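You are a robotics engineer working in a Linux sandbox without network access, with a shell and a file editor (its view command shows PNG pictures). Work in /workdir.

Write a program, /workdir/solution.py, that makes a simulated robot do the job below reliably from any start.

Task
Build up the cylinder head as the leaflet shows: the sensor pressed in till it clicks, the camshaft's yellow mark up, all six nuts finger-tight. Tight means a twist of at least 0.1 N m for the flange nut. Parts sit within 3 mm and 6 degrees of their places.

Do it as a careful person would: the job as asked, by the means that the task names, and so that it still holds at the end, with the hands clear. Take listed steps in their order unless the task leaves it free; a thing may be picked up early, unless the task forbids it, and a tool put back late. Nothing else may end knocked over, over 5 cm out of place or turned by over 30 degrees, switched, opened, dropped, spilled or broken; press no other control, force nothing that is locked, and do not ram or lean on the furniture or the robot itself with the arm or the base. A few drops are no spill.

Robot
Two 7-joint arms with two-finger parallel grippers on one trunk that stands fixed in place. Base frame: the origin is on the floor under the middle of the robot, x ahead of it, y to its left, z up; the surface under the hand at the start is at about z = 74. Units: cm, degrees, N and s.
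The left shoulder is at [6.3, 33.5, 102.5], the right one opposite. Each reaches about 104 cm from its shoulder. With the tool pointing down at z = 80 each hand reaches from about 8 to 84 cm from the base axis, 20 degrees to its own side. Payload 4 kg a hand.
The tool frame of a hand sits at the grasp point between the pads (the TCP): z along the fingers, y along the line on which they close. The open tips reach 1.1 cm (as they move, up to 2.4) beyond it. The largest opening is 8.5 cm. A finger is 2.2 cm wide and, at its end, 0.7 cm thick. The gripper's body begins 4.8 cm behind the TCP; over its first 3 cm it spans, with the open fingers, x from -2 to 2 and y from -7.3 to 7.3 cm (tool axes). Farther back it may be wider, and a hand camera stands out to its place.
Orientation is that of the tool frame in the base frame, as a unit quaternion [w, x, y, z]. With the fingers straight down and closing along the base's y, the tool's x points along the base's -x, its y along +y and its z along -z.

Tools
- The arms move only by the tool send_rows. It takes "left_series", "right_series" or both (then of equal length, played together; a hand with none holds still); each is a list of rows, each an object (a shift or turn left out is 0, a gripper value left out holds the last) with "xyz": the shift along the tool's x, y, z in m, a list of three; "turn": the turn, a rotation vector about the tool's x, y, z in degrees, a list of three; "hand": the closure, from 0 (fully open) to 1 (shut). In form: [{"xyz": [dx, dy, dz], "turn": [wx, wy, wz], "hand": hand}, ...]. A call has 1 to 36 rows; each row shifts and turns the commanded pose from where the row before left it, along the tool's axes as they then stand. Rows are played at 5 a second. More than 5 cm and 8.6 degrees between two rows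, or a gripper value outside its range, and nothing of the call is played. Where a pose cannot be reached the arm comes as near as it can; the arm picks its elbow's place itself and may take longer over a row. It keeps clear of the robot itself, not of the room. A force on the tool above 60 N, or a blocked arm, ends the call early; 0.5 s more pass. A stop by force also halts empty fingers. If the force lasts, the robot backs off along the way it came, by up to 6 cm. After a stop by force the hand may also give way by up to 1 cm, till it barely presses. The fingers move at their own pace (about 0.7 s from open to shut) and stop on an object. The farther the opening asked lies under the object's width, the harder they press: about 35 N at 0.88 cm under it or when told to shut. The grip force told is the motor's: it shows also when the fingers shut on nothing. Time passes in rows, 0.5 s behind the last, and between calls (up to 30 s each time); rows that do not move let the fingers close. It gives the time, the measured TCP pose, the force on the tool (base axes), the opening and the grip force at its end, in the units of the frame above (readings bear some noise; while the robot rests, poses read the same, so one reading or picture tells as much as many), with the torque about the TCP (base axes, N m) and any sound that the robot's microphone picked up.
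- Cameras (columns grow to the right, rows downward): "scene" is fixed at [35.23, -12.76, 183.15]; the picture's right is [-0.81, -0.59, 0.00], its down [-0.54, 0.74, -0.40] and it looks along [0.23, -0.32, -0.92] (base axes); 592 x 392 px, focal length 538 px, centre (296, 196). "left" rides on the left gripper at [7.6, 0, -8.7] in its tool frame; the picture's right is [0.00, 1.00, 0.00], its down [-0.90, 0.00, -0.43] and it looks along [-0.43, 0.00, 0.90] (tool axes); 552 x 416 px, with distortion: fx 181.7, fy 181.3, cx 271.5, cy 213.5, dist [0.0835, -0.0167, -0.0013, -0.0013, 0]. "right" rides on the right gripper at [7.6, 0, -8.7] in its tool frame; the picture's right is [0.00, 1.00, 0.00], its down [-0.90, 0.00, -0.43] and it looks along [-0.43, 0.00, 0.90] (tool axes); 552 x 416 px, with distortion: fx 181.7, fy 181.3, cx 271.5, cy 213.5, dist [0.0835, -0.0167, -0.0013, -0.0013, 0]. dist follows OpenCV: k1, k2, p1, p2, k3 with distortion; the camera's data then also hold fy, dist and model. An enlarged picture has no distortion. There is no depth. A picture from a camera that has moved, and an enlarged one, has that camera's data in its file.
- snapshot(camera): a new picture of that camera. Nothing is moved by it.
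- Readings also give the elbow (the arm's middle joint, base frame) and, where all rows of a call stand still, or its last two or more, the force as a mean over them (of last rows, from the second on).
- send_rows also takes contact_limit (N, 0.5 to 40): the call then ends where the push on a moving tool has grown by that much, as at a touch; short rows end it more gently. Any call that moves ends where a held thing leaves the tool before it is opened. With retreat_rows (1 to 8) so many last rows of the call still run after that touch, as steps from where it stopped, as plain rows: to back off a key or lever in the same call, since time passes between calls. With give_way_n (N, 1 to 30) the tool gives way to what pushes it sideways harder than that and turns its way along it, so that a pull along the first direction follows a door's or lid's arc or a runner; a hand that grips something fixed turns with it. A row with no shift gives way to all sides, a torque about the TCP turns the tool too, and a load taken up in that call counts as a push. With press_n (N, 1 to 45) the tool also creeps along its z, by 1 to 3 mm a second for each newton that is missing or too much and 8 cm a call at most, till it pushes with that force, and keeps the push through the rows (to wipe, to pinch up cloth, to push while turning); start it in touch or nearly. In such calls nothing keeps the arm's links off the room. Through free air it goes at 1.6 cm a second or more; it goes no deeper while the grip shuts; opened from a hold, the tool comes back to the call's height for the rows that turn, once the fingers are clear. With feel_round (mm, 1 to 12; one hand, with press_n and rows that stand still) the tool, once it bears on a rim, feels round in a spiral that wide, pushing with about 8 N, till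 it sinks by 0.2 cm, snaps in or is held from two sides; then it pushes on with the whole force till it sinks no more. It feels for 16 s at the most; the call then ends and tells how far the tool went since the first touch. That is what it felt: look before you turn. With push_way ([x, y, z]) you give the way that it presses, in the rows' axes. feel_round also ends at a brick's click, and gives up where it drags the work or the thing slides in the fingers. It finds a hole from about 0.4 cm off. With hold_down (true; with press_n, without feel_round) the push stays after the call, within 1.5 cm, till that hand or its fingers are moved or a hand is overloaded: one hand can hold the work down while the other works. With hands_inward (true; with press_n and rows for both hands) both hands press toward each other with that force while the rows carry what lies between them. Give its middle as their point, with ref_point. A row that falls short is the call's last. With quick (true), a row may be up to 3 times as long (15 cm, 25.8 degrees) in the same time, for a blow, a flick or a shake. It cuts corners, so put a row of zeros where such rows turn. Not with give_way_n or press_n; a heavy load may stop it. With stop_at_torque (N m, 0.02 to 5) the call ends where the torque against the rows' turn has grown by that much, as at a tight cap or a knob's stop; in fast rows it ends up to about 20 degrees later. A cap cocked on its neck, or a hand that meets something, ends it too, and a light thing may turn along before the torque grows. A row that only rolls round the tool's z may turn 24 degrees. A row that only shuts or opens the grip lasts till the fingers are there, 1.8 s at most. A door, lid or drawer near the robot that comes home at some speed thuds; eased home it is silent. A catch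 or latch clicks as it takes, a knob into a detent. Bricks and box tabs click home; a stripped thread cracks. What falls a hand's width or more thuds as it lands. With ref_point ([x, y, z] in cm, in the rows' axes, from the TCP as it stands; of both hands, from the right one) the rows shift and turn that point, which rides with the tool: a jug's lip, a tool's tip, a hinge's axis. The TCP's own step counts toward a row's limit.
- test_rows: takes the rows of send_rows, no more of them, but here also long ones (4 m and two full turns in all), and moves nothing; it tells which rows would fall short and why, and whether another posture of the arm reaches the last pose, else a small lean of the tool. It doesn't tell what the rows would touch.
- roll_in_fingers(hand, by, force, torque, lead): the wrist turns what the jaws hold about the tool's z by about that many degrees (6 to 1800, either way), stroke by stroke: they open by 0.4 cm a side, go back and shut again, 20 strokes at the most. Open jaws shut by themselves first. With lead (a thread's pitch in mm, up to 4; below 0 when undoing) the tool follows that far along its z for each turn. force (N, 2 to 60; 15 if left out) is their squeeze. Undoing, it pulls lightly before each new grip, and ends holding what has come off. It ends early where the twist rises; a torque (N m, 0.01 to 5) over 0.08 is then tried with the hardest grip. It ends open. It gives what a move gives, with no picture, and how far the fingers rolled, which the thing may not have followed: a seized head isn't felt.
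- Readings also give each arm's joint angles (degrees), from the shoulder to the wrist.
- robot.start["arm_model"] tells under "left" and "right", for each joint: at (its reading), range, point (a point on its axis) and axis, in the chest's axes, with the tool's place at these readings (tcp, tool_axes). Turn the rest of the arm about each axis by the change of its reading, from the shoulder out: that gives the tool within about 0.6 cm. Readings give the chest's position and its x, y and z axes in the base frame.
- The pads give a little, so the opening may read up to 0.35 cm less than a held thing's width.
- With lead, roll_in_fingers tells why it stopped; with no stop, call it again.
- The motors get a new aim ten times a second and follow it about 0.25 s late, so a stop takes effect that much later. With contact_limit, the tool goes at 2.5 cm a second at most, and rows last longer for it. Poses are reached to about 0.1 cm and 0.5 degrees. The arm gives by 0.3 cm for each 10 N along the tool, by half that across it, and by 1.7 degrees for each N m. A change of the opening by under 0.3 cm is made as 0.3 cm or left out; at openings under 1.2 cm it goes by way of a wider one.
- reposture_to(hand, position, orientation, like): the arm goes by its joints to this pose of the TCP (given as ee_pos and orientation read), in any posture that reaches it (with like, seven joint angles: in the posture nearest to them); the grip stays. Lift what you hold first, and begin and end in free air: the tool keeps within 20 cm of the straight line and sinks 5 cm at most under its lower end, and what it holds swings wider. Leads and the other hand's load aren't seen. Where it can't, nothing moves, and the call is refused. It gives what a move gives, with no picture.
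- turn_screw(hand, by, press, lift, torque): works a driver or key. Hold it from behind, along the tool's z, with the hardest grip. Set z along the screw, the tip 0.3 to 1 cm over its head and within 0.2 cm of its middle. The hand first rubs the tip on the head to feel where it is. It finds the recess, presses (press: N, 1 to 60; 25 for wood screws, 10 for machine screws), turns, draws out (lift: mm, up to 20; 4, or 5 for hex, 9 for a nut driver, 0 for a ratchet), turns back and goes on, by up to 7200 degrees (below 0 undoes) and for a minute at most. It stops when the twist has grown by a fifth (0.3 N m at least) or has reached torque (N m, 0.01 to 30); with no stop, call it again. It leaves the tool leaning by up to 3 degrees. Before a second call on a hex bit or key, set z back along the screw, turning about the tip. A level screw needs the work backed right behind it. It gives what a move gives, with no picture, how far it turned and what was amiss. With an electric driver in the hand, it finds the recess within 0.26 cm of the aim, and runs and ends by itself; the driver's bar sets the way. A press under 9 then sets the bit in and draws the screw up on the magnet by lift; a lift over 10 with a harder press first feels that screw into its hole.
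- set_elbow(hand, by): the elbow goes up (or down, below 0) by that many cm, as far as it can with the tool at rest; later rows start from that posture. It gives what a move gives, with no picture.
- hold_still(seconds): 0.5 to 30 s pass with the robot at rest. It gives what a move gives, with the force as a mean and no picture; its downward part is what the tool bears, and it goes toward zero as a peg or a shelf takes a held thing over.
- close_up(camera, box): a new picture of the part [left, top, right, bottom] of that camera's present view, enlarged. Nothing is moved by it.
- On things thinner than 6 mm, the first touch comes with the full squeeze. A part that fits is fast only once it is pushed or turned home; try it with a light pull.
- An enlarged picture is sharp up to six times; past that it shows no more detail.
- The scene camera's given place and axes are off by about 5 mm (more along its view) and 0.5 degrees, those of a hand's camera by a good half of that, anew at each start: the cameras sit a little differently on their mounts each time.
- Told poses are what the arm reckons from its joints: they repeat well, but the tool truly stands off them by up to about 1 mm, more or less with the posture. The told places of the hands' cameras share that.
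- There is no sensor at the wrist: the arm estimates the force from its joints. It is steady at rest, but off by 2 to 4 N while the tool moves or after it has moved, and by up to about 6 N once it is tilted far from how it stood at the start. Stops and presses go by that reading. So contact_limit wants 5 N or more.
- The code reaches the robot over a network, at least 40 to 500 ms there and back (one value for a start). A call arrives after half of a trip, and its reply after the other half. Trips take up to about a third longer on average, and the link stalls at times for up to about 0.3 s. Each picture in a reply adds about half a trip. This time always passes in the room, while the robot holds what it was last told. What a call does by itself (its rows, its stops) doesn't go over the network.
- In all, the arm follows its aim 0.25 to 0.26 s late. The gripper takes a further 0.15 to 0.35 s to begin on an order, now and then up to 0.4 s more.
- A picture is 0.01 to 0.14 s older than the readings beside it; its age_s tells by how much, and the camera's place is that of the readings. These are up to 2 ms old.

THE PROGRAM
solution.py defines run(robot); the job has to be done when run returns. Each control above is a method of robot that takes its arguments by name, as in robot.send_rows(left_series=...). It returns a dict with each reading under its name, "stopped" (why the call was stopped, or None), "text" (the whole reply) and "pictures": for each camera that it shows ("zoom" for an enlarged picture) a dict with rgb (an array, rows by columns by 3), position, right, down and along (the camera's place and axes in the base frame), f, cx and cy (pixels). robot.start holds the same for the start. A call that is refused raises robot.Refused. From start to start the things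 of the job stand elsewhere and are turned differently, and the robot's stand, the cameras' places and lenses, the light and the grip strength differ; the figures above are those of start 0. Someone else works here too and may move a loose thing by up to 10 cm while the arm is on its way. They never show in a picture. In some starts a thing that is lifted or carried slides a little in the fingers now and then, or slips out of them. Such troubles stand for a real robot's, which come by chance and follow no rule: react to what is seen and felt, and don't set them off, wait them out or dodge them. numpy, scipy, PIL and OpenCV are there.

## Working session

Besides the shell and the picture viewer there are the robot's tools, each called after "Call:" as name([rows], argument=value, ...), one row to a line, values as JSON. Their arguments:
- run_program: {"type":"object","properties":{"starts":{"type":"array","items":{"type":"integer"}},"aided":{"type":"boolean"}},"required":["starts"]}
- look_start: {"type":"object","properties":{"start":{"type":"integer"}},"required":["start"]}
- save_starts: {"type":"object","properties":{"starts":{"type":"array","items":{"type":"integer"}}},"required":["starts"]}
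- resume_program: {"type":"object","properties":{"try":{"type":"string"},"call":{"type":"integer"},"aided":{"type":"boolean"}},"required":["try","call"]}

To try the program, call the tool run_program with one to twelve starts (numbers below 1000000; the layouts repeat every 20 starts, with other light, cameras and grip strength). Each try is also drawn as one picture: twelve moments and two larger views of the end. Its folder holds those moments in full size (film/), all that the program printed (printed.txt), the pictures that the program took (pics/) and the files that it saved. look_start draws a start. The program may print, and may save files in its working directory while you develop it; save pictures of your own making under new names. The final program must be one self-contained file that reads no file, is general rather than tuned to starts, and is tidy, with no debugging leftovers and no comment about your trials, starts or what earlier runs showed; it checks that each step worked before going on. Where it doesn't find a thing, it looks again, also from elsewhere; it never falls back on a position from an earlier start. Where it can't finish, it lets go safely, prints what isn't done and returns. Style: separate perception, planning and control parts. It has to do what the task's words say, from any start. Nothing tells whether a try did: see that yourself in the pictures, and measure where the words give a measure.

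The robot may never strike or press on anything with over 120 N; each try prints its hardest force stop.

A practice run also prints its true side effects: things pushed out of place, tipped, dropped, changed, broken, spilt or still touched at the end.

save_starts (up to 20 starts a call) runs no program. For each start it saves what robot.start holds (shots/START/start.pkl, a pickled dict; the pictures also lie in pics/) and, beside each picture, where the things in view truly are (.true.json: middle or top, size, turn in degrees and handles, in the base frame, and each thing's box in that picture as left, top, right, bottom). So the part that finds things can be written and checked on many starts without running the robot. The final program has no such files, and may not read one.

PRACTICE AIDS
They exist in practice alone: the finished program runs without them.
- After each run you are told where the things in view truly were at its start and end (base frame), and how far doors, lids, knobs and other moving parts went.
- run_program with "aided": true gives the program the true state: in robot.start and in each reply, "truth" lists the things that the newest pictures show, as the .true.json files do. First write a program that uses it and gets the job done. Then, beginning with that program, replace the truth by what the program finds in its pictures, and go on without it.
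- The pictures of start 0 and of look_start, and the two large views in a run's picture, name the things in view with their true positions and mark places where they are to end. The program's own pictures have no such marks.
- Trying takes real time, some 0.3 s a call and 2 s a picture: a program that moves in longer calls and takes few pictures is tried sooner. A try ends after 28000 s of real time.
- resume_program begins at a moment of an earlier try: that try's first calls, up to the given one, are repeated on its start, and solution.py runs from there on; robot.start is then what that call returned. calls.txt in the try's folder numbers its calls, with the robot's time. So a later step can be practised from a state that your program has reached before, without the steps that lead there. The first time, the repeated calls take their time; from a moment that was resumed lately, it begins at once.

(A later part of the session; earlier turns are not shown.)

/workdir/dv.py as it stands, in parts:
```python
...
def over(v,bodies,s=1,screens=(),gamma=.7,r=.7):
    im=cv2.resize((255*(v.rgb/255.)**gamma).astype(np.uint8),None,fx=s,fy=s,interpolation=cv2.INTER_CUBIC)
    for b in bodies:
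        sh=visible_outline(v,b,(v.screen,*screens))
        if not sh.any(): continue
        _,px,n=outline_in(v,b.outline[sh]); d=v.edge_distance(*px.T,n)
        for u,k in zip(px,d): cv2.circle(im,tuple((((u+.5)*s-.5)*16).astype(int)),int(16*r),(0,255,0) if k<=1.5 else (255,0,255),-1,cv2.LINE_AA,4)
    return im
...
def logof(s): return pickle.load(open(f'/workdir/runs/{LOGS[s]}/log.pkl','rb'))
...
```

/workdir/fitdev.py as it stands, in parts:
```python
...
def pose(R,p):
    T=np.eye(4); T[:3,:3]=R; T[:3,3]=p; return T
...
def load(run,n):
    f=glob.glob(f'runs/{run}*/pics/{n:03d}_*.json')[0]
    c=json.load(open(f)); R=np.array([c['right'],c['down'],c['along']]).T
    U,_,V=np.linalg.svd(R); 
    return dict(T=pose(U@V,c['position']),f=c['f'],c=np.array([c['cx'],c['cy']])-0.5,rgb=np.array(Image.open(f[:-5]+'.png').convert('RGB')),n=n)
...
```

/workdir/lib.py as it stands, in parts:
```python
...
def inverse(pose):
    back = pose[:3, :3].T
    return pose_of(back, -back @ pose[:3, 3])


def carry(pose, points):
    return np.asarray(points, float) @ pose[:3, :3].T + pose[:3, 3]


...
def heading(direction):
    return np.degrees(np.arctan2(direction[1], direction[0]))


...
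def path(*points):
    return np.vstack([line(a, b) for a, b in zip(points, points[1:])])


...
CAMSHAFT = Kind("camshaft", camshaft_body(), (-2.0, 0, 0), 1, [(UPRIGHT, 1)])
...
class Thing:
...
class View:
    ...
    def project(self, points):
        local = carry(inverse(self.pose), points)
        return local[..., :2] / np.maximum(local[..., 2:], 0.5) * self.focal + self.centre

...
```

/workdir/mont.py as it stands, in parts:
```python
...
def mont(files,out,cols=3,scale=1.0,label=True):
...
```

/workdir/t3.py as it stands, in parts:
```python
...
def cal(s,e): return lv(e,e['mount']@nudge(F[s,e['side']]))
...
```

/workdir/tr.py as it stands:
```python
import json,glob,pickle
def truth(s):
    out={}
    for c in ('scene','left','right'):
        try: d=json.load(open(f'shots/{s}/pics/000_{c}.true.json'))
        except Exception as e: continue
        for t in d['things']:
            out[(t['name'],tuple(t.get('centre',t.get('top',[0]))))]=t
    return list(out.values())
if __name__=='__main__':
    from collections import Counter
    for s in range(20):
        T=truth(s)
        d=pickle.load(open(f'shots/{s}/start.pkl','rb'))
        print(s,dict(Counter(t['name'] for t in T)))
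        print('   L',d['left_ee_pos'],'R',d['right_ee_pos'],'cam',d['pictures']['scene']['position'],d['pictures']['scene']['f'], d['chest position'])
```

```bash
cd /workdir; cat src/25_scene.py
```

```text
# ======================================================================================
# Perception: the things on the bench
# ======================================================================================

BENCH_HEIGHT = 74.0
LEAST_SUPPORT = 0.38
TIPPINGS = np.array([turn(Y, pitch) @ turn(X, roll) for pitch in range(-20, 21, 2) for roll in range(-20, 21, 2)])


def camera_pose(picture):
    axes = np.array([picture["right"], picture["down"], picture["along"]]).T
    return pose_of(Rotation.from_matrix(axes).as_matrix(), picture["position"])


def swivelled(kind, pose, yaws):
    """The pose, turned by each yaw about the upright through the thing's middle."""
    middle = shift(*carry(pose, kind.middle))
    return [middle @ turn(Z, yaw) @ inverse(middle) @ pose for yaw in yaws]


def distinct(matches, count, apart=(3, 40)):
    """The best matches whose poses differ by more than that distance or angle."""
    kept = []
    for match in sorted(matches, key=lambda match: -match[0]):
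        if len(kept) < count and all(np.any(np.array(gap_between(match[1], other[1])) > apart) for other in kept):
            kept.append(match)
    return kept


def bench_points(view, level):
    """The points of the bench's top that the view shows bare."""
    bare = view.looks[BENCH] > np.delete(view.looks, [BENCH, STEEL], 0).max(0)
    patches = blobs(cv2.morphologyEx(np.uint8(bare), cv2.MORPH_OPEN, disc(3)), 1500)
    pixels = np.vstack([np.zeros((0, 2)), *(patch[::3] for patch in patches)])
    return view.at_height(pixels[view.rays(pixels)[:, 2] < -0.2], level)


def inside(outline, point):
    """How far the point lies inside a convex outline on the bench."""
    return cv2.pointPolygonTest(outline, (float(point[0]), float(point[1])), True)


def find_large(view, kind, spots, yaws, fits_in):
    """Finds a large thing that stands near one of the spots, turned by one of yaws(spot)."""
    gains = gains_over(view, np.where(view.blocked, UNKNOWN, BENCH))
    matches = [match_colours(view, gains, kind.body, [moved(turn(Z, yaw), spot) for yaw in yaws(spot)], 9)[0]
               for spot in spots]
    things = [Thing(kind, np.eye(4), 0.0)]
    for _, pose in distinct([match for match in matches if fits_in(match[1])], 6, (4, 15)):
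        for _ in range(2):
            _, pose = match_colours(view, gains, kind.body, swivelled(kind, pose, range(-8, 9, 2)), 3, 80)[0]
        fit = fit_edges(view, kind.body, pose, pose, (0.7, 0.7, 0.4, 0.1, 0.1, 2))
        things.append(Thing(kind, fit.pose, fit.support))
    return max(things, key=lambda thing: thing.support)


def find_head(view):
    """The head, which stands on the bench and faces the robot; None where it is not seen."""
    points = bench_points(view, BENCH_HEIGHT)
    points = points[np.hypot(*points[:, :2].T) < 125]
    if len(points) < 100:
        return None
    bench = cv2.convexHull(np.float32(points[:, :2]))
    spots = [np.array([x, y, BENCH_HEIGHT]) for x in range(0, 106, 13) for y in range(-91, 92, 13)
             if inside(bench, (x, y)) > 0 and np.hypot(x, y) < 105]
    head = find_large(view, HEAD, spots, lambda spot: heading(spot) - 90 + np.arange(-72, 73, 12),
                      lambda pose: inside(bench, pose[:3, 3]) > 5)
    return head if head.support > 0.5 else None


def find_leaflet(view, head):
    """The leaflet, which stands behind the head and faces it; None where it is not seen."""
    spots = carry(head.pose, [(x, y, 0) for x in range(-26, 27, 13) for y in (22, 35)])
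    leaflet = find_large(view, LEAFLET, spots, lambda spot: heading(head.pose[:3, 0]) + np.arange(-30, 31, 10),
                         lambda pose: True)
    return leaflet if leaflet.support > 0.5 else None


def is_tipped(pose):
    return np.abs(pose[2, :3]).max() < np.cos(np.radians(1.5))


def stands_out(view, gains, thing):
    """Whether the thing's silhouette differs from the background; of a standing adjuster, its top."""
    body = thing.body
    if thing.kind is ADJUSTER and thing.pose[2, 2] > 0.9:
        body = body.only([-2, -1])
    region = view.mask(body)
    judged = region & gains.any(0)
    return judged.sum() > 0.35 * region.sum() and np.mean(gains[UNKNOWN, judged] > 1) > 0.6


def marked_roll(view, pose):
    """The camshaft's pose, rolled so that its mark falls where the view shows yellow."""
    rolled = [pose @ turn(X, roll) for roll in range(0, 360, 5)]
    yellow = np.clip(view.looks[BRASS] - view.looks[[BENCH, WOOD, UNKNOWN]].max(0), 0, 1)
    mark = CAMSHAFT.body.only(CAMSHAFT.body.materials == BRASS)
    return max(rolled, key=lambda pose: yellow[view.mask(mark.at(pose))].sum())


class Scene:
    """What is known of the bench: the fixtures, the loose parts and those that are fitted."""

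    def __init__(self, head):
        self.head, self.fixtures = head, [head]
        self.loose, self.fitted, self.clutter = [], [], []
        self.lay_ground()
        self.bare = np.zeros(self.ground.heights[::10, ::10].shape, np.uint8)
        self.bench = np.float32(carry(head.pose, lifted(rectangle(both(20), both(10)), 0, 2))[:, :2])

    @property
    def level(self):
        return self.head.pose[2, 3]

    def lay_ground(self):
        self.ground = Relief(self.head.pose).raised_by(*(thing.body for thing in self.fixtures))
        self.footing = self.ground.widened(-0.2)

    def things(self, but=None):
        return [thing for thing in (*self.fixtures, *self.fitted, *self.loose) if thing is not but]

    def screen(self, but=None):
        return join(*(thing.body for thing in self.things(but)))

    def one(self, kind):
        return next((thing for thing in self.things() if thing.kind is kind), None)

    def inland(self, points):
        """How far each point lies inside the bench's known outline."""
        sides = unit(np.roll(self.bench, -1, 0) - self.bench)[:, ::-1] * [-1, 1]
        return (points[..., :2] @ sides.T - np.sum(sides * self.bench, 1)).min(-1)

    def note_bench(self, view):
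        """Adds what the view shows bare to what is known of the bench's top."""
        cells = np.int32(np.round(self.ground.cells(bench_points(view, self.level)) / 10))
        cells = cells[np.all((cells >= 0) & (cells < self.bare.shape[::-1]), 1)]
        self.bare[cells[:, 1], cells[:, 0]] = 1
        for whole in blobs(cv2.morphologyEx(self.bare, cv2.MORPH_CLOSE, disc(2)), 100)[:1]:
            corners = carry(self.ground.frame, lifted(whole + Relief.LOW, 0, 2))[:, :2]
            self.bench = cv2.convexHull(np.float32(np.vstack([corners, self.bench])))[:, 0]

    def gains(self, view):
        """The colour gains over the flat tops of the bench and of the known things."""
        rows, columns = np.mgrid[2:view.size[1]:4, 2:view.size[0]:4]
        on_bench = self.inland(view.at_height(np.dstack([columns, rows]), self.level)) > 0.3
        background = cv2.resize(np.uint8(np.where(on_bench, BENCH, UNKNOWN)), tuple(view.size),
                                interpolation=cv2.INTER_NEAREST)
        view.paint(background, self.screen())
        plain = np.uint8(np.isin(background, (BENCH, WOOD, PLATE)) & ~view.blocked)
        background[cv2.erode(plain, disc(1 + 0.08 * view.scale_at_height(self.level))) == 0] = UNKNOWN
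        return gains_over(view, background)

    def resting_poses(self, view, kind, pose):
        """The poses near that one, seen at the same place, in which the thing may rest."""
        def along_ray(pose, rise):
            middle = carry(pose, kind.middle)
            return moved(pose, view.at_height(view.project(middle), middle[2] + rise) - middle)

        def dropped(pose, tippings):
            for _ in range(3):
                middle = shift(*carry(pose, kind.middle))
                tipped = middle @ tippings @ inverse(middle) @ pose
                gaps = self.footing.clearance(tipped, kind.skin)
                best = np.argmax(gaps - 0.3 * np.sqrt(1 - np.minimum(tippings[:, 2, 2], 1)))
                if abs(gaps[best]) < 0.1:
                    return [along_ray(tipped[best], -gaps[best])]
                pose = along_ray(pose, -gaps[best])
            return []

        lowest = carry(pose, kind.skin)[:, 2].min()
        on_bench = along_ray(pose, self.level - lowest)
        if kind in WOODEN_KINDS:
            return [on_bench]
        poses = [resting for start in (on_bench, along_ray(on_bench, PLATE_TOP), pose)
                 for tippings in (np.eye(4)[None], TIPPINGS)[kind is CAMSHAFT:] for resting in dropped(start, tippings)]
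        return [pose for _, pose in distinct([(-index, pose) for index, pose in enumerate(poses)], 3, (0.3, 3))]

    def settle(self, view, kind, pose, leeway, screen, coarse=True):
        """Fits the thing to the view's edges; a tipped thing is free to tip further."""
        swing = leeway * 30 / kind.radius
        spread = (leeway, leeway, 0.05, 0.2, 0.2, swing)
        if is_tipped(pose) or kind is CAMSHAFT:
            spread = (leeway, leeway, 0.15, 3, 3, swing)
        fit = fit_edges(view, kind.body, pose, shift(*carry(pose, kind.middle)), spread, screen, coarse)
        return Thing(kind, fit.pose, fit.support)

    def recognise(self, view, gains, kinds, patch):
        """The thing of one of these kinds that best explains a patch of the picture, or None."""
        screen = join(*(thing.body for thing in self.fixtures))
        ray = unit(view.rays(patch[len(patch) // 2]))
        enter, leave = screen.crossings([view.eye], [ray])
        level = max([self.level, *(view.eye[2] + ray[2] * enter[leave > enter])]) if kinds[0].radius < 4 else self.level
        spot = view.at_height(patch.mean(0), level + 0.8) - 0.8 * Z
        size = np.linalg.norm(patch - patch.mean(0), axis=1).max() / view.scale(spot)
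        matches = []
        for kind in [kind for kind in kinds if kind.radius < 4 * size]:
            reach = abs(size - kind.radius) + 0.15 * kind.radius + 0.5
            for rest, like in kind.rests:
                poses = [kind.laid(rest, yaw, spot) for yaw in range(0, 360 // like, 15 if kind.radius < 5 else 6)]
                found = match_colours(view, gains, kind.body, poses, reach, 22 + 2 * kind.radius)
                matches += [(*match, kind) for match in distinct(found, 2)]
        matches.sort(key=lambda match: -match[0])
        best = 0.0, None
        for score, pose, kind in matches[:5]:
            if score < max(0.7 * matches[0][0], 0.25 * kind.radius ** 2):
                continue
            _, pose = match_colours(view, gains, kind.body, swivelled(kind, pose, range(-6, 7, 3)), 0.5, 70)[0]
            for resting in self.resting_poses(view, kind, pose):
                if kind is CAMSHAFT:
                    resting = marked_roll(view, resting)
                thing = self.settle(view, kind, resting, 0.12 + 0.015 * kind.radius, screen)
                merit = thing.support + 0.7 * score / matches[0][0] - 0.03 * is_tipped(resting)
                if merit > best[0] and thing.support > LEAST_SUPPORT and stands_out(view, gains, thing):
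                    best = merit, thing
        return best[1]

    def shows(self, view, thing):
        """Whether the view shows enough of the thing to judge by."""
        points = thing.skin[::len(thing.kind.skin) // 60]
        points = points[view.holds(view.project(points))]
        column, row = np.int32(view.project(points)).T
        points = points[~view.blocked[row, column]]
        if len(points) < (52 if thing.kind in SMALL_KINDS else 40):
            return False
        enter, leave = self.head.body.crossings(points, unit(view.eye - points), 0.1)
        return np.sum(~np.any(leave > np.maximum(enter, 0), 1)) > 35

    def observe(self, view, kinds, beliefs, afresh=None):
        """Brings the beliefs about things of these kinds in line with the view."""
        doubted = []
        for thing in [thing for thing in beliefs if thing.kind in kinds and self.shows(view, thing)]:
            again = self.settle(view, thing.kind, thing.pose, 0.1, self.screen(but=thing), False)
            if again.support > max(0.6, thing.support - 0.1) and thing is not afresh:
                thing.pose, thing.support = again.pose, again.support
            else:
                beliefs.remove(thing)
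                doubted.append(thing)
        gains, scale = self.gains(view), view.scale_at_height(self.level)
        odd = np.uint8(gains[WOOD if kinds is WOODEN_KINDS else UNKNOWN] > 1.2)
        odd = cv2.morphologyEx(odd, cv2.MORPH_CLOSE, disc(1))
        regions = [view.mask(thing.body) & gains.any(0) for thing in doubted]
        doubted = [thing for thing, region in zip(doubted, regions) if odd[region].sum() >= 0.15 * region.sum()]
        while True:
            wanted = [kind for kind in kinds if kind in SMALL_KINDS or not self.one(kind)]
            solid = cv2.morphologyEx(odd, cv2.MORPH_OPEN, disc(0.3 * scale))
            patches = wanted and blobs(solid, 0.5 * (scale * min(kind.radius for kind in wanted) ** 0.7) ** 2)
            if not patches:
                break
            thing = self.recognise(view, gains, wanted, patches[0])
            covered = thing and view.mask(thing.body, 0.2 * scale)
            if thing and np.any(solid[covered]) and self.shows(view, thing):
                beliefs.append(thing)
                gains[:, covered], odd[covered] = 0, 0
                doubted = [other for other in doubted if (
                    np.linalg.norm(other.middle - thing.middle) > 1.5 if thing.kind in SMALL_KINDS
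                    else other.kind is not thing.kind)]
            else:
                odd[patches[0][:, 1], patches[0][:, 0]] = 0
        beliefs += doubted

    def unexplained(self, view, thickness):
        """The patches of the view, at least so thick, that nothing known explains, as points on the bench."""
        odd = np.uint8(self.gains(view)[UNKNOWN] > 1.2)
        odd = cv2.morphologyEx(odd, cv2.MORPH_OPEN, disc(thickness / 2 * view.scale_at_height(self.level)))
        return [view.at_height(patch, self.level) for patch in blobs(odd, 12)]

    def note_clutter(self, view):
        """Takes every bulky thing that is not known for a tall obstacle."""
        for patch in self.unexplained(view, 4.5):
            corners = cv2.boxPoints(cv2.minAreaRect(np.float32(patch[:, :2])))
            self.clutter.append(prism("dark", corners, self.level, self.level + 24))

    def relief(self, but=None):
        """The tops of everything but that thing, with walls at the bench's sides and back."""
        relief = self.ground.raised_by(
            *self.clutter, *(thing.body for thing in (*self.fitted, *self.loose) if thing is not but))
        corners = np.int32(relief.cells(lifted(self.bench, self.level, 2)))
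        free = cv2.fillConvexPoly(np.zeros(relief.heights.shape, np.uint8), corners, 1)
        front = int(relief.cells(carry(relief.frame, -7 * Y))[1])
        free[:front, corners[:, 0].min():corners[:, 0].max()] = 1
        relief.heights[free == 0] = np.maximum(relief.heights[free == 0], self.level + 14)
        return relief
```

```bash
cd /workdir; cat src/30_reach.py src/40_arm.py; cat solution.py | tail -80; cat t3.py
```

```text
# ======================================================================================
# Planning: what the arms can reach, and the ways between poses
# ======================================================================================

class Reach:
    """An arm's posture for a pose of its tool, with the elbow straight above the shoulder's line."""

    def __init__(self, start, side):
        chest = pose_of(np.array(start["chest axes"]).T, start["chest position"])
        model = start["arm_model"][side]
        joints, tcp = carry(chest, model["point"]), carry(chest, model["tcp"])
        self.sign = -np.sign(model["axis"][0][2])
        self.shoulder = np.array([*joints[0, :2], joints[1, 2]])
        self.upper, self.lower, self.tool = (
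            np.linalg.norm(a - b) for a, b in ((joints[1], joints[3]), (joints[3], joints[5]), (joints[5], tcp)))
        self.longest = self.upper + self.lower - 0.5

    def wrist(self, poses):
        return poses[..., :3, 3] - self.tool * poses[..., :3, 2]

    def posture(self, poses):
        """The wrist's distance, the elbow's place, the wrist's bend in the arm's plane and in
        all, and the twist of the last joint."""
        wrist, fingers_way = self.wrist(poses), poses[..., :3, 2]
        distance = np.linalg.norm(wrist - self.shoulder, axis=-1)
        out = unit(wrist - self.shoulder)
        hinge = unit(np.cross(Z, out))
        along = np.clip((self.upper ** 2 - self.lower ** 2 + distance ** 2) / (2 * distance),
                        -self.upper, self.upper)[..., None]
        elbow = self.shoulder + along * out + np.sqrt(self.upper ** 2 - along ** 2) * np.cross(out, hinge)
        forearm = unit(wrist - elbow)
        below = np.cross(hinge, forearm)
        dip = np.arctan2(np.sum(fingers_way * below, -1), np.sum(fingers_way * forearm, -1))
        raised = np.maximum(np.radians(20) - dip, 0)[..., None]
        bend_axis = np.cross(np.cos(raised) * forearm - np.sin(raised) * below, fingers_way)
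        twist = np.arctan2(-np.sum(bend_axis * poses[..., :3, 0], -1), -np.sum(bend_axis * poses[..., :3, 1], -1))
        return distance, elbow, np.degrees(dip), angle_between(forearm, fingers_way), np.degrees(twist)

    def twist(self, pose):
        return self.posture(pose)[4]

    def strain(self, poses):
        """How awkward each pose is for the arm; infinite where it is out of reach."""
        distance, _, dip, bend, twist = self.posture(poses)
        strain = (np.maximum(distance - self.longest + 2, 0) / 4 + (twist / 170) ** 4
                  + np.maximum(25 - dip, 0) / 30)
        fine = (distance < self.longest) & (distance > 28) & (dip > 0) & (bend < 110) & (np.abs(twist) < 148)
        return np.where(fine, strain, np.inf)

    def leaned_in(self, pose):
        """The pose, leaned about its TCP as little as brings the wrist within reach."""
        for _ in range(40):
            excess = np.linalg.norm(self.wrist(pose) - self.shoulder) - self.longest
            if excess < 0.02:
                break
            axis = np.cross(pose[:3, 2], pose[:3, 3] - self.shoulder)
            lean = turn(axis, min(np.degrees(excess / self.tool), 5))
            pose = pose_of(lean[:3, :3] @ pose[:3, :3], pose[:3, 3])
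        return pose

    def joints(self, pose):
        """The seven joint angles of the posture."""
        _, elbow, _, bend, twist = self.posture(pose)
        upper, forearm = unit(elbow - self.shoulder), unit(self.wrist(pose) - elbow)
        roll = angle_about(forearm, np.cross(upper, forearm), np.cross(forearm, pose[:3, 2]))
        return [float(angle) for angle in (
            -self.sign * heading(upper), angle_between(upper, Z), 0, angle_between(upper, forearm),
            self.sign * roll, bend, self.sign * twist)]

    def swing(self, start, goal, start_twist, count=24):
        """Poses on the straight line from start to goal that keep the last joint in its range."""
        axis = np.cross(start[:3, 2], goal[:3, 2])
        lean, goal_twist = angle_between(start[:3, 2], goal[:3, 2]), self.twist(goal)
        start_twist += wrapped(self.twist(start) - start_twist)
        poses = []
        for part in np.linspace(0, 1, count + 1):
            pose = pose_of(turn(axis, lean * part)[:3, :3] @ start[:3, :3],
                           start[:3, 3] + part * (goal[:3, 3] - start[:3, 3]))
            pose = pose @ turn(Z, start_twist + part * (goal_twist - start_twist) - self.twist(pose))
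            poses.append(pose)
        return np.array(poses)

    def parking(self):
        side = np.sign(self.shoulder[1])
        return pointing_down(self.shoulder + [14, 28 * side, 9], 63 * side)

    def viewpoint(self, target, height):
        """A pose from which the camera sees the target, from as nearly above as the arm reaches."""
        out = unit((target - self.shoulder) * [1, 1, 0])
        for back in np.arange(0, 80, 2.0):
            lean = 12 + np.degrees(np.arctan2(back, height)) / 2 + min(back, 12)
            tool = pointing_down((0, 0, 0), heading(out)) @ turn(Y, lean)
            pose = moved(tool, target + height * Z - back * out - carry(tool, CAMERA_MOUNT[:3, 3]))
            if np.linalg.norm(self.wrist(pose) - self.shoulder) < self.longest - 1:
                break
        return pose, back


# ======================================================================================
# Control: the arms
# ======================================================================================

class Trouble(Exception):
    """A step did not go as planned."""


class Arm:
    """One arm with its gripper and its camera."""

    MOST_ROWS = 36

    def __init__(self, robot, side):
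        self.robot, self.side = robot, side
        self.reach = Reach(robot.start, side)
        self.note(robot.start)
        self.lens = robot.start["pictures"][side]
        self.told_mount = self.mount = inverse(self.pose) @ camera_pose(self.lens)
        self.aim = self.pose

    def note(self, reply):
        """Takes over the readings of a reply."""
        self.reply = reply
        w, x, y, z = self.read("orientation")
        self.pose = pose_of(Rotation.from_quat([x, y, z, w]).as_matrix(), self.read("ee_pos"))
        self.opening = float(np.clip(self.read("width"), 0, FULL_OPENING))
        self.twist = self.reach.sign * self.read("joint angles")[6]

    def read(self, name):
        return self.reply[f"{self.side}_{name}"]

    def send(self, rows, **options):
        """Plays rows. It tells why they were cut short, or None."""
        self.note(self.robot.send_rows(**{f"{self.side}_series": rows}, **options))
        short = any(f"{self.side} hand out of reach" in key for key in self.reply)
        return self.reply["stopped"] or ("out of reach" if short else None)

    def follow(self, poses, opening=None, rest=False, **options):
        """Takes the tool through the poses, one row for each. It tells why it stopped, or None."""
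        steps = [step_between(a, b) for a, b in zip([self.aim, *poses], poses)]
        rows = [{"xyz": (step[:3] / 100).tolist(), "turn": step[3:].tolist()} for step in steps]
        rows += [{}] * rest
        if opening is not None:
            rows[0] = {**rows[0], "hand": closure(opening)}
        for first in range(0, len(rows), self.MOST_ROWS):
            stop = self.send(rows[first:first + self.MOST_ROWS], **options)
            if stop:
                self.aim = self.pose
                return stop
        self.aim = poses[-1]
        return None

    def grip(self, opening):
        self.send([{"hand": closure(opening)}])
        self.aim = self.pose

    def picture(self, target, scale):
        """A view of the target with about so many pixels for each cm, as far as the camera can."""
        lens, size = self.lens, np.array(self.lens["rgb"].shape[1::-1])
        local = carry(inverse(self.pose @ self.mount), target)
        local[2] = max(local[2], 0.5 * np.linalg.norm(local))
        matrix = np.array([[lens["f"], 0, lens["cx"]], [0, lens["fy"], lens["cy"]], [0, 0, 1]])
        pixel = cv2.projectPoints(local[None], np.zeros(3), np.zeros(3), matrix, np.array(lens["dist"]))[0].ravel()
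        half = size / 2 / np.clip(scale * local[2] / lens["f"], 1.15, 6)
        pixel = np.clip(pixel, half, size - half)
        box = [int(value) for value in (*(pixel - half), *(pixel + half))]
        picture = self.robot.close_up(camera=self.side, box=box)["pictures"]["zoom"]
        self.pose = camera_pose(picture) @ inverse(self.told_mount)
        return View(picture, self.pose @ self.mount, fingers(self.opening).at(self.pose))


def closure(opening):
    return float(np.clip(1 - opening / FULL_OPENING, 0, 1))


def paced(poses, stride=4.7, sweep=8.2):
    """Poses along the same way, a row apart, with a gentle start and end."""
    steps = np.array([step_between(a, b) for a, b in zip(poses, poses[1:])])
    lengths = np.maximum(np.linalg.norm(steps[:, :3], axis=1) / stride,
                         np.linalg.norm(steps[:, 3:], axis=1) / sweep) + 1e-9
    marks = np.r_[0, np.cumsum(lengths)]
    speeds = np.ones(int(np.ceil(marks[-1] + 1)) if marks[-1] > 0.5 else 1)
    speeds[[0, -1]] = 0.5
    result = []
    for mark in np.cumsum(speeds) / speeds.sum() * marks[-1]:
        index = min(np.searchsorted(marks, mark, "right") - 1, len(steps) - 1)
        result.append(poses[index] @ nudge(steps[index] * (mark - marks[index]) / lengths[index]))
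    return result
import sys,time,pickle; sys.path.insert(0,'/workdir')
from lib import *
def run(robot):
    t0=time.time(); arms=[Arm(robot,s) for s in('left','right')]; log=[]
    def keep(tag,a,v): log.append(dict(tag=tag,side=a.side,pose=a.pose,mount=a.mount,w=a.opening,rgb=v.rgb,f=v.focal,c=v.centre+.5,j=a.read('joint angles')))
    def go(a,P):
        stop=a.follow(paced(a.reach.swing(a.aim,P,a.twist)),rest=True)
        if stop: print(a.side,stop)
    for a in arms:
        keep('fingers',a,a.picture(carry(a.pose,[0,0,-.5]),33))
        go(a,a.reach.parking())
    r=robot.snapshot(camera='scene'); p=r['pictures']['scene']; v=View(p,camera_pose(p))
    head=find_head(v); log.append(dict(tag='scene',p=p,head=head.pose))
    last=None
    for x in (0,-34,36):
        tgt=carry(head.pose,[x,2,0]); a=min(arms,key=lambda a:(a.reach.viewpoint(tgt,38)[1],a is not last))
        if last and a is not last: go(last,last.reach.parking())
        last=a; P,back=a.reach.viewpoint(tgt,38); go(a,P)
        keep('wide',a,a.picture(tgt,7))
        if x==0: keep('head',a,a.picture(tgt+8*Z,15))
        for dx in(-9,9):
            for dy in(-10,10): keep('tile',a,a.picture(carry(head.pose,[x+dx,2+dy,0]),15))
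        keep('fingers',a,a.picture(carry(a.pose,[0,0,-.5]),33))
    # extra head views for calibration checks
    for a in arms:
        tgt=carry(head.pose,[0,0,8]); P,back=a.reach.viewpoint(tgt,24)
        if back>12: continue
        if a is not last: go(last,last.reach.parking())
        last=a
        for roll in (0,100,-100):
            Q=a.reach.leaned_in(pointing_down(tgt+17*Z,heading(P[:3,0])+roll)) if roll else P
            go(a,Q); keep('head',a,a.picture(tgt,17))
    pickle.dump(log,open('log.pkl','wb')); print('real',round(t0)%10000,round(time.time()-t0))
from dv import *
from tr import truth
B=pickle.load(open('bund.pkl','rb')); F=pickle.load(open('fing.pkl','rb'))[1]
def cal(s,e): return lv(e,e['mount']@nudge(F[s,e['side']]))
def survey(s,pics=None):
    L=logof(s); sc=Scene(Thing(HEAD,B[s][0])); t=time.time()
    p=[e for e in L if e['tag']=='scene'][0]; v=View(p['p'],B[s][0]@inverse(p['head'])@camera_pose(p['p'])); sc.note_bench(v)
    lf=find_leaflet(v,sc.head)
    if lf: sc.fixtures.append(lf)
    W=[cal(s,e) for e in L if e['tag']=='wide']
    for v in W:
        sc.note_bench(v); sc.observe(v,WOODEN_KINDS,sc.fixtures); sc.lay_ground(); sc.observe(v,(CAMSHAFT,),sc.loose)
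    t1=time.time()-t
    T=[cal(s,e) for e in L if e['tag']=='tile']
    for v in T: sc.observe(v,SMALL_KINDS,sc.loose)
    return sc,W,T,t1,time.time()-t
def report(s,sc):
    from collections import Counter
    print(s,dict(Counter(t.kind.name.split()[-1] for t in sc.things())))
    for t in truth(s%20):
        c=np.array(t.get('centre',[0,0,0])); k=[x for x in sc.loose if x.kind.name==t['name']]
        if t['name'] not in [q.name for q in (*SMALL_KINDS,CAMSHAFT)]: continue
        ce=lambda x: carry(x.pose,(x.kind.body.points.min(0)+x.kind.body.points.max(0))/2)
        m=min(k,key=lambda x:np.linalg.norm(ce(x)-c),default=None)
        d=ce(m)-c if m else np.full(3,99)
        if np.abs(d).max()>.25: print('   off',t['name'],c,d.round(2),m and round(m.support,2))
    print('   low',[(t.kind.name,round(float(t.support),2),carry(inverse(sc.head.pose),t.middle).round(0).tolist()) for t in sc.things() if t.support<.65])
if __name__=='__main__':
    I=[]
    for s in map(int,sys.argv[1:]):
        sc,W,T,t1,t2=survey(s); report(s,sc); print('   time',round(t1,1),round(t2,1))
        I+=[over(v,[t.body for t in sc.things()],1,r=.5) for v in W]; pickle.dump([(t.kind.name,t.pose,t.support) for t in sc.things()],open(f'v/sc{s}.pkl','wb'))
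    mont(I,'v/a.png',3,1)
```

```bash
cd /workdir; cat dv.py tr.py mont.py exp_arm.py dev0.py | head -220; ls runs; ls runs/015 runs/015/* | head -40
```

```text
"""dev helpers on top of lib"""
import json,glob,pickle,time,sys
from lib import *
from PIL import Image
from mont import mont
def pic(f):
    c=json.load(open(f[:-4]+'.json')); c['rgb']=np.array(Image.open(f).convert('RGB')); return c
def told(c):
    U,_,V=np.linalg.svd(np.array([c['right'],c['down'],c['along']]).T); return pose_of(U@V,c['position'])
def vw(run,n,e=np.zeros(6),screen=None):
    c=pic(glob.glob(f'/workdir/runs/{run}*/pics/{n:03d}_*.png')[0]); return View(c,told(c)@nudge(e),screen)
eR=np.array([-0.015,-0.072,-0.407,-0.026,0.172,0.167])
H3=moved(turn(Z,-89.95),[65.99,1.565,74.0])
def over(v,bodies,s=1,screens=(),gamma=.7,r=.7):
    im=cv2.resize((255*(v.rgb/255.)**gamma).astype(np.uint8),None,fx=s,fy=s,interpolation=cv2.INTER_CUBIC)
    for b in bodies:
        sh=visible_outline(v,b,(v.screen,*screens))
        if not sh.any(): continue
        _,px,n=outline_in(v,b.outline[sh]); d=v.edge_distance(*px.T,n)
        for u,k in zip(px,d): cv2.circle(im,tuple((((u+.5)*s-.5)*16).astype(int)),int(16*r),(0,255,0) if k<=1.5 else (255,0,255),-1,cv2.LINE_AA,4)
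    return im
def crop(im,c,r): 
    c=np.int32(c); return np.pad(im,((r,r),(r,r),(0,0)))[c[1]:c[1]+2*r,c[0]:c[0]+2*r]
LOGS={3:'014_start3',**{s:f'015_start{s}' for s in (20,36,26,32,37,38,27)}}
def logof(s): return pickle.load(open(f'/workdir/runs/{LOGS[s]}/log.pkl','rb'))
def lv(e,mount=None,screen=True):
    m=e['mount'] if mount is None else mount
    return View(dict(rgb=e['rgb'],f=e['f'],cx=e['c'][0],cy=e['c'][1]),e['pose']@m,join(fingers(e['w']),PALM).at(e['pose']) if screen else None)

def pe(e): return dict(rgb=e['rgb'],f=e['f'],cx=e['c'][0],cy=e['c'][1])
import json,glob,pickle
def truth(s):
    out={}
    for c in ('scene','left','right'):
        try: d=json.load(open(f'shots/{s}/pics/000_{c}.true.json'))
        except Exception as e: continue
        for t in d['things']:
            out[(t['name'],tuple(t.get('centre',t.get('top',[0]))))]=t
    return list(out.values())
if __name__=='__main__':
    from collections import Counter
    for s in range(20):
        T=truth(s)
        d=pickle.load(open(f'shots/{s}/start.pkl','rb'))
        print(s,dict(Counter(t['name'] for t in T)))
        print('   L',d['left_ee_pos'],'R',d['right_ee_pos'],'cam',d['pictures']['scene']['position'],d['pictures']['scene']['f'], d['chest position'])
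import sys
from PIL import Image, ImageDraw
def mont(files,out,cols=3,scale=1.0,label=True):
    ims=[Image.open(f).convert('RGB') if isinstance(f,str) else Image.fromarray(f) for f in files]
    w=int(max(i.width for i in ims)*scale); h=int(max(i.height for i in ims)*scale)
    rows=(len(ims)+cols-1)//cols
    W=Image.new('RGB',(w*cols,h*rows))
    for k,im in enumerate(ims):
        im=im.resize((int(im.width*scale),int(im.height*scale)),Image.LANCZOS)
        if label and isinstance(files[k],str): ImageDraw.Draw(im).text((3,3),files[k].split('/')[-1][:-4],fill=(255,255,0))
        W.paste(im,((k%cols)*w,(k//cols)*h))
    W.save(out)
if __name__=='__main__':
    mont(sys.argv[4:],sys.argv[1],int(sys.argv[2]),float(sys.argv[3]))
exec(open('/workdir/src/00_geometry.py').read())
def joints(h,T,sw=20):
    s=1 if h=='left' else -1; S=np.array([6.3,33.5*s,102.5]); z=T[:3,2]; W=T[:3,3]-31*z
    u=unit; d=min(np.linalg.norm(W-S),73.4); e=u(W-S); a,b=42.08,31.43
    x=(a*a-b*b+d*d)/2/d; side=u(np.cross([0,0,1],e)); up=np.cross(e,side); E=S+x*e+np.sqrt(a*a-x*x)*(up*np.cos(np.radians(sw))+s*side*np.sin(np.radians(sw)))
    U,F=u(E-S),u(W-E); ang=lambda p,q,n:angle_about(n,p,q)
    a2,a4,a6=u(np.cross([0,0,1],U)),u(np.cross(U,F)),u(np.cross(F,z))
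    return [-s*heading(U),angle_between(U,Z),s*ang(a2,a4,U),ang(U,F,a4),s*ang(a4,a6,F),ang(F,z,a6),s*ang(-a6,T[:3,1],z)]
class A:
    def __init__(s,robot,h,st): s.r=robot; s.h=h; s.st=st; s.aim=s.T
    @property
    def T(s):
        w,x,y,z=s.st['r'][s.h+'_orientation']; return pose_of(Rotation.from_quat([x,y,z,w]).as_matrix(),s.st['r'][s.h+'_ee_pos'])
    def say(s,tag):
        r=s.st['r']; h=s.h
        ex={k:v for k,v in r.items() if not k.startswith(('left_','right_','chest','left joints','right joints')) and k not in('text','t','pictures','stopped','truth')}
        print(tag,r['t'],'H',carry(inverse(H),s.T[:3,3]).round(2),'e',step_between(s.aim,s.T).round(2),'F',r[h+'_ft_force'],'M',r[h+'_ft_torque'],'w',r[h+'_width'],r[h+'_gripper_force'],(r['stopped'] or '')[:75],{k:v for k,v in ex.items() if not k.startswith('stopped')} or '')
    def call(s,name,tag=None,**kw):
        r=getattr(s.r,name)(**kw); s.st['r']=r
        if tag: s.say(tag)
        return r
    def go(s,B,step=4.,trn=8.,tag=None,hand=None,**kw):
        A_=s.aim; d=B[:3,3]-A_[:3,3]; w=step_between(A_,B)[3:]
        n=int(max(1,np.ceil(np.linalg.norm(d)/step),np.ceil(np.linalg.norm(w)/trn))); rs=[];R=A_[:3,:3]
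        for i in range(n):
            rs.append({'xyz':(R.T@d/n/100).tolist(),'turn':(w/n).tolist()}); R=R@nudge(np.r_[0,0,0,w/n])[:3,:3]
            if hand is not None: rs[-1]['hand']=hand
        s.aim=B
        for i in range(0,n,36):
            r=s.call('send_rows',**{s.h+'_series':rs[i:i+36]},**kw)
            if r['stopped']: break
        if tag or r['stopped'] or gap_between(B,s.T)[0]>.4: s.say(tag or 'GO')
        if r['stopped']: s.aim=s.T
        return r
    def rep(s,T):
        x,y,z,w=Rotation.from_matrix(T[:3,:3]).as_quat()
        s.call('reposture_to',hand=s.h,position=T[:3,3].tolist(),orientation=[w,x,y,z],like=[float(v) for v in joints(s.h,T)]); s.aim=T
    def grip(s,w,tag=None): return s.call('send_rows',tag,**{s.h+'_series':[{'hand':float(np.clip(1-w/8.52,0,1))}]})
    def press(s,tag,n=1,**kw):
        r=s.call('send_rows',tag,**{s.h+'_series':[{}]*n},**kw); s.aim=s.T; return r
    def zoom(s,target,k):
        C=s.T@shift(7.66,0,-8.7)@turn(Y,-25.48)@turn(Z,90); q=carry(inverse(C),target); x,y=q[:2]/q[2]
        r2=x*x+y*y; f=1+0.0835*r2-0.0167*r2*r2; w,hh=276/k,208/k
        u=np.clip(271.5+181.7*x*f,w,552-w); v=np.clip(213.5+181.3*y*f,hh,416-hh)
        r=s.r.close_up(camera=s.h,box=[int(u-w),int(v-hh),int(u+w),int(v+hh)])
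        return r
H=moved(turn(Z,-89.95),[65.99,1.565,74.0])
def hd(x,y,z,yaw): return H@pointing_down([x,y,z],yaw)
def up(T,z): return moved(T,[0,0,z])
def truth(r,name):
    for t in r.get('truth',[]):
        if name in t['name']: print('   truth',t['name'],carry(inverse(H),t['centre']).round(2),t['yaw'],t['tilt'],np.round(np.array(t['foot_top_z'])-74,2))
def travel(a,B,tag=None):
    A_=a.aim; s=1 if a.h=='left' else -1
    tA=joints(a.h,A_)[6]; tB=joints(a.h,B)[6]
    real=a.st['r'][a.h+'_joint angles'][6]; tA=real+wrapped(tA-real)
    ax=np.cross(A_[:3,2],B[:3,2]); an=angle_between(A_[:3,2],B[:3,2])
    def at(t):
        P=pose_of((turn(ax,an*t)@A_)[:3,:3],A_[:3,3]*(1-t)+B[:3,3]*t)
        return P@turn(Z,s*(tA+(tB-tA)*t-joints(a.h,P)[6]))
    n=1
    while 1:
        P=[at(i/n) for i in range(n+1)]; S=[step_between(p,q) for p,q in zip(P,P[1:])]
        if all(np.linalg.norm(x[:3])<4.8 and np.linalg.norm(x[3:])<8.4 for x in S): break
        n+=1
        if n>200: raise RuntimeError
    rs=[{'xyz':(x[:3]/100).tolist(),'turn':x[3:].tolist()} for x in S]; a.aim=B
    for i in range(0,n,36): r=a.call('send_rows',**{a.h+'_series':rs[i:i+36]})
    print('travel',n,np.round(joints(a.h,B)),r[a.h+'_joint angles'],np.round(gap_between(B,a.T),2),r['stopped'] or '')
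import numpy as np, time, pickle
from scipy.spatial.transform import Rotation as Rot
def pose(R,p):
    T=np.eye(4); T[:3,:3]=R; T[:3,3]=p; return T
def read(r,h):
    w,x,y,z=r[h+'_orientation']; return pose(Rot.from_quat([x,y,z,w]).as_matrix(),r[h+'_ee_pos'])
def down(p,yaw,tilt=0,roll=0):
    # tool x points along azimuth yaw ; tilt about tool y, roll about tool x
    R=Rot.from_euler('z',yaw,degrees=True).as_matrix()@np.diag([1,-1,-1.])@Rot.from_euler('y',tilt,degrees=True).as_matrix()@Rot.from_euler('x',roll,degrees=True).as_matrix()
    return pose(R,p)
def rows(A,B,step=4.0,turn=8.0,hand=None,way=None):
    d=B[:3,3]-A[:3,3]; w=Rot.from_matrix(A[:3,:3].T@B[:3,:3]).as_rotvec(degrees=True)
    n=int(max(1,np.ceil(np.linalg.norm(d)/step),np.ceil(np.linalg.norm(w)/turn)))
    out=[];R=A[:3,:3]
    for i in range(n):
        r={'xyz':(R.T@d/n/100).tolist(),'turn':(w/n).tolist()}
        if hand is not None:r['hand']=hand
        out.append(r); R=R@Rot.from_rotvec(w/n,degrees=True).as_matrix()
    return out
class Dev:
    def __init__(s,robot): s.r=robot; s.last=robot.start
    def T(s,h): return read(s.last,h)
    def go(s,h,B,step=4.0,turn=8.0,hand=None,**kw):
        rs=rows(s.T(h),B,step,turn,hand)
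        for i in range(0,len(rs),36):
            t=time.time()
            s.last=s.r.send_rows(**{h+'_series':rs[i:i+36]},**kw)
            T=s.T(h)
            print('go',h,'real %.1f'%(time.time()-t),'t',s.last['t'],'err',(T[:3,3]-B[:3,3]).round(2),Rot.from_matrix(T[:3,:3].T@B[:3,:3]).as_rotvec(degrees=True).round(2),s.last['stopped'],s.last[h+'_joint angles'],s.last[h+'_ft_force'],s.last[h+'_width'])
        return s.last
CAM=np.array([7.6,0,-8.7])
def view(target,dist,yaw,tilt=0,roll=0,ang=10):
    # camera sees target along a ray 'ang' degrees from tool z toward the fingers
    T=down([0,0,0],yaw,tilt,roll); a=np.radians(ang)
    T[:3,3]=np.array(target)-T[:3,:3]@(CAM+dist*np.array([-np.sin(a),0,np.cos(a)]))
    return T
def camT(T):
    a=np.radians(25.5)
    M=pose(np.array([[0,1,0],[-np.cos(a),0,-np.sin(a)],[-np.sin(a),0,np.cos(a)]]).T,CAM)
    return T@M
def zoom(d,h,target,k):
    C=camT(d.T(h)); q=C[:3,:3].T@(np.array(target)-C[:3,3]); x,y=q[0]/q[2],q[1]/q[2]
    r2=x*x+y*y; s=1+0.0835*r2-0.0167*r2*r2
    u,v=271.5+181.7*x*s,213.5+181.3*y*s
    w,hh=276/k,208/k
    u=np.clip(u,w,552-w); v=np.clip(v,hh,416-hh)
    r=d.r.close_up(camera=h,box=[int(u-w),int(v-hh),int(u+w),int(v+hh)])
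    return r['pictures']['zoom']
002_start0
003_start3
004_start3
005_start3
006_start3
007_start3
008_start3
009_start3
010_start3
011_start3
012_start3
013_start0
013_start16
013_start3
013_start4
014_start3
015_start20
015_start24
015_start26
015_start27
015_start32
015_start36
015_start37
015_start38ls: cannot access 'runs/015': No such file or directory
ls: cannot access 'runs/015/*': No such file or directory
```

View /workdir/start0/pics/000_scene.png

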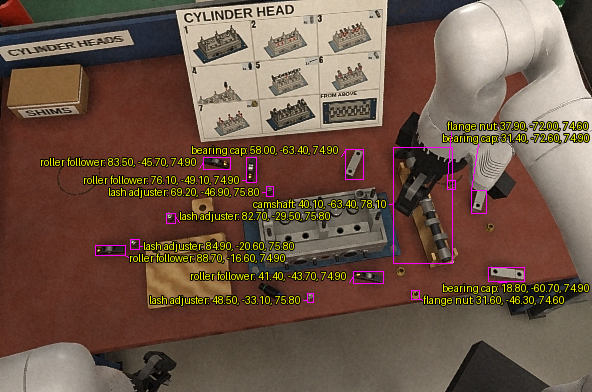

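```bash
cd /workdir; export OMP_NUM_THREADS=1 OPENBLAS_NUM_THREADS=1; cat > /tmp/q.py <<'E'
import sys; sys.path.insert(0,'/workdir')
from tr import truth
import pickle,numpy as np
from lib import *
Hs=pickle.load(open('heads.pkl','rb'))
print(type(Hs), truth(0)[0])
for s in range(20):
    T=[t for t in truth(s) if t['name']=='camshaft']
    H=Hs[s] if not isinstance(Hs[s],tuple) else Hs[s][0]
    for t in T: print(s,carry(inverse(H),t['centre']).round(1),{k:v for k,v in t.items() if k not in('name','box','centre')}, round(heading(H[:3,0])),H[:2,3].round(0))
E
python3 /tmp/q.py
```

```text
<class 'dict'> {'name': 'lash adjuster', 'centre': [69.2, -46.9, 75.8], 'size': [1.2, 1.2, 3.6], 'yaw': 1.0, 'tilt': 0, 'foot_top_z': [74.0, 77.6], 'box': [275, 249, 278, 259]}
0 [21.6  2.4  3.9] {'size': [26.5, 6.6, 6.6], 'yaw': 139.0, 'tilt': 0, 'foot_top_z': [74.8, 81.4]} -135 [ 54. -46.]
1 [21.8  1.3  4. ] {'size': [26.5, 6.6, 6.6], 'yaw': 180.0, 'tilt': 0, 'foot_top_z': [74.8, 81.4]} -90 [66. -5.]
2 [23.8  7.5  4. ] {'size': [26.5, 6.6, 6.6], 'yaw': -164.0, 'tilt': 0, 'foot_top_z': [74.8, 81.4]} -90 [66.  6.]
3 [23.4  6.2  3.8] {'size': [26.5, 6.6, 6.6], 'yaw': -180.0, 'tilt': 0, 'foot_top_z': [74.8, 81.4]} -90 [65.  1.]
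4 [13.8 -1.4  2.6] {'size': [26.5, 6.6, 6.6], 'yaw': -1.0, 'tilt': 3, 'foot_top_z': [72.8, 80.7]} -90 [66. 16.]
5 [22.4 -0.1  4.7] {'size': [26.5, 6.6, 6.6], 'yaw': -135.0, 'tilt': 0, 'foot_top_z': [74.8, 81.4]} -45 [57. 45.]
6 [21.2  2.   3.7] {'size': [26.5, 6.6, 6.6], 'yaw': -177.0, 'tilt': 0, 'foot_top_z': [74.8, 81.4]} -90 [66.  7.]
7 [  4.1 -10.8   1.3] {'size': [26.5, 6.6, 6.6], 'yaw': 130.0, 'tilt': 12, 'foot_top_z': [71.3, 81.2]} -45 [49. 44.]
8 [21.9  1.3  3.1] {'size': [26.5, 6.6, 6.6], 'yaw': 137.0, 'tilt': 0, 'foot_top_z': [74.8, 81.4]} -135 [ 52. -42.]
9 [25.3  8.   3.1] {'size': [26.5, 6.6, 6.6], 'yaw': 124.0, 'tilt': 0, 'foot_top_z': [74.8, 81.4]} -135 [ 47. -45.]
10 [22.1  2.3  4.3] {'size': [26.5, 6.6, 6.6], 'yaw': 122.0, 'tilt': 0, 'foot_top_z': [74.8, 81.4]} -135 [ 50. -42.]
11 [23.   1.4  2.9] {'size': [26.5, 6.6, 6.6], 'yaw': -179.0, 'tilt': 0, 'foot_top_z': [74.8, 81.4]} -90 [65.  2.]
12 [-6.3 15.3  2.6] {'size': [26.5, 6.6, 6.6], 'yaw': -86.0, 'tilt': 12, 'foot_top_z': [71.3, 81.2]} -90 [66.  1.]
13 [22.9  4.5  4.2] {'size': [26.5, 6.6, 6.6], 'yaw': 175.0, 'tilt': 0, 'foot_top_z': [74.8, 81.4]} -90 [67.  2.]
14 [21.2  2.9  3.2] {'size': [26.5, 6.6, 6.6], 'yaw': 135.0, 'tilt': 0, 'foot_top_z': [74.8, 81.4]} -135 [ 51. -49.]
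15 [22.7  2.   4.6] {'size': [26.5, 6.6, 6.6], 'yaw': 178.0, 'tilt': 0, 'foot_top_z': [74.8, 81.4]} -90 [67.  1.]Traceback (most recent call last):
  File "/tmp/q.py", line 9, in <module>
    H=Hs[s] if not isinstance(Hs[s],tuple) else Hs[s][0]
                              ~~^^^
KeyError: 16
```

```bash
cd /workdir; export OMP_NUM_THREADS=1 OPENBLAS_NUM_THREADS=1; cat > /tmp/q.py <<'E'
import sys; sys.path.insert(0,'/workdir')
from dv import *
from t3 import cal
I=[]
for s in (3,20,32,27):
    L=logof(s); S=pickle.load(open(f'v/sc{s}.pkl','rb')); c=[Thing(CAMSHAFT,p) for n,p,_ in S if n=='camshaft'][0]
    print(s,c.pose[2,:3].round(2))
    T=[cal(s,e) for e in L if e['tag']=='tile']
    v=min(T,key=lambda v:np.linalg.norm(v.project(c.middle)-v.size/2))
    I+=[over(v,[],1),over(v,[c.body],1,r=.6)]
mont(I,'v/a.png',2,1.0)
E
python3 /tmp/q.py; ls runs/006_start3/pics | head -50 | tr '\n' ' '
```

```text
000_left.json 000_left.png 000_right.json 000_right.png 000_scene.json 000_scene.png 005_zoom.json 005_zoom.png 008_zoom.json 008_zoom.png 012_zoom.json 012_zoom.png 016_zoom.json 016_zoom.png 019_zoom.json 019_zoom.png 023_zoom.json 023_zoom.png 026_zoom.json 026_zoom.png 027_zoom.json 027_zoom.png 028_zoom.json 028_zoom.png 029_zoom.json 029_zoom.png 034_zoom.json 034_zoom.png 035_zoom.json 035_zoom.png 036_zoom.json 036_zoom.png 037_zoom.json 037_zoom.png 042_zoom.json 042_zoom.png 043_zoom.json 043_zoom.png 044_zoom.json 044_zoom.png 045_zoom.json 045_zoom.png 049_zoom.json 049_zoom.png 050_zoom.json 050_zoom.png 051_zoom.json 051_zoom.png 052_zoom.json 052_zoom.png Traceback (most recent call last):
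  File "/tmp/q.py", line 6, in <module>
    L=logof(s); S=pickle.load(open(f'v/sc{s}.pkl','rb')); c=[Thing(CAMSHAFT,p) for n,p,_ in S if n=='camshaft'][0]
                              ~~~~^^^^^^^^^^^^^^^^^^^^^
FileNotFoundError: [Errno 2] No such file or directory: 'v/sc3.pkl'
```

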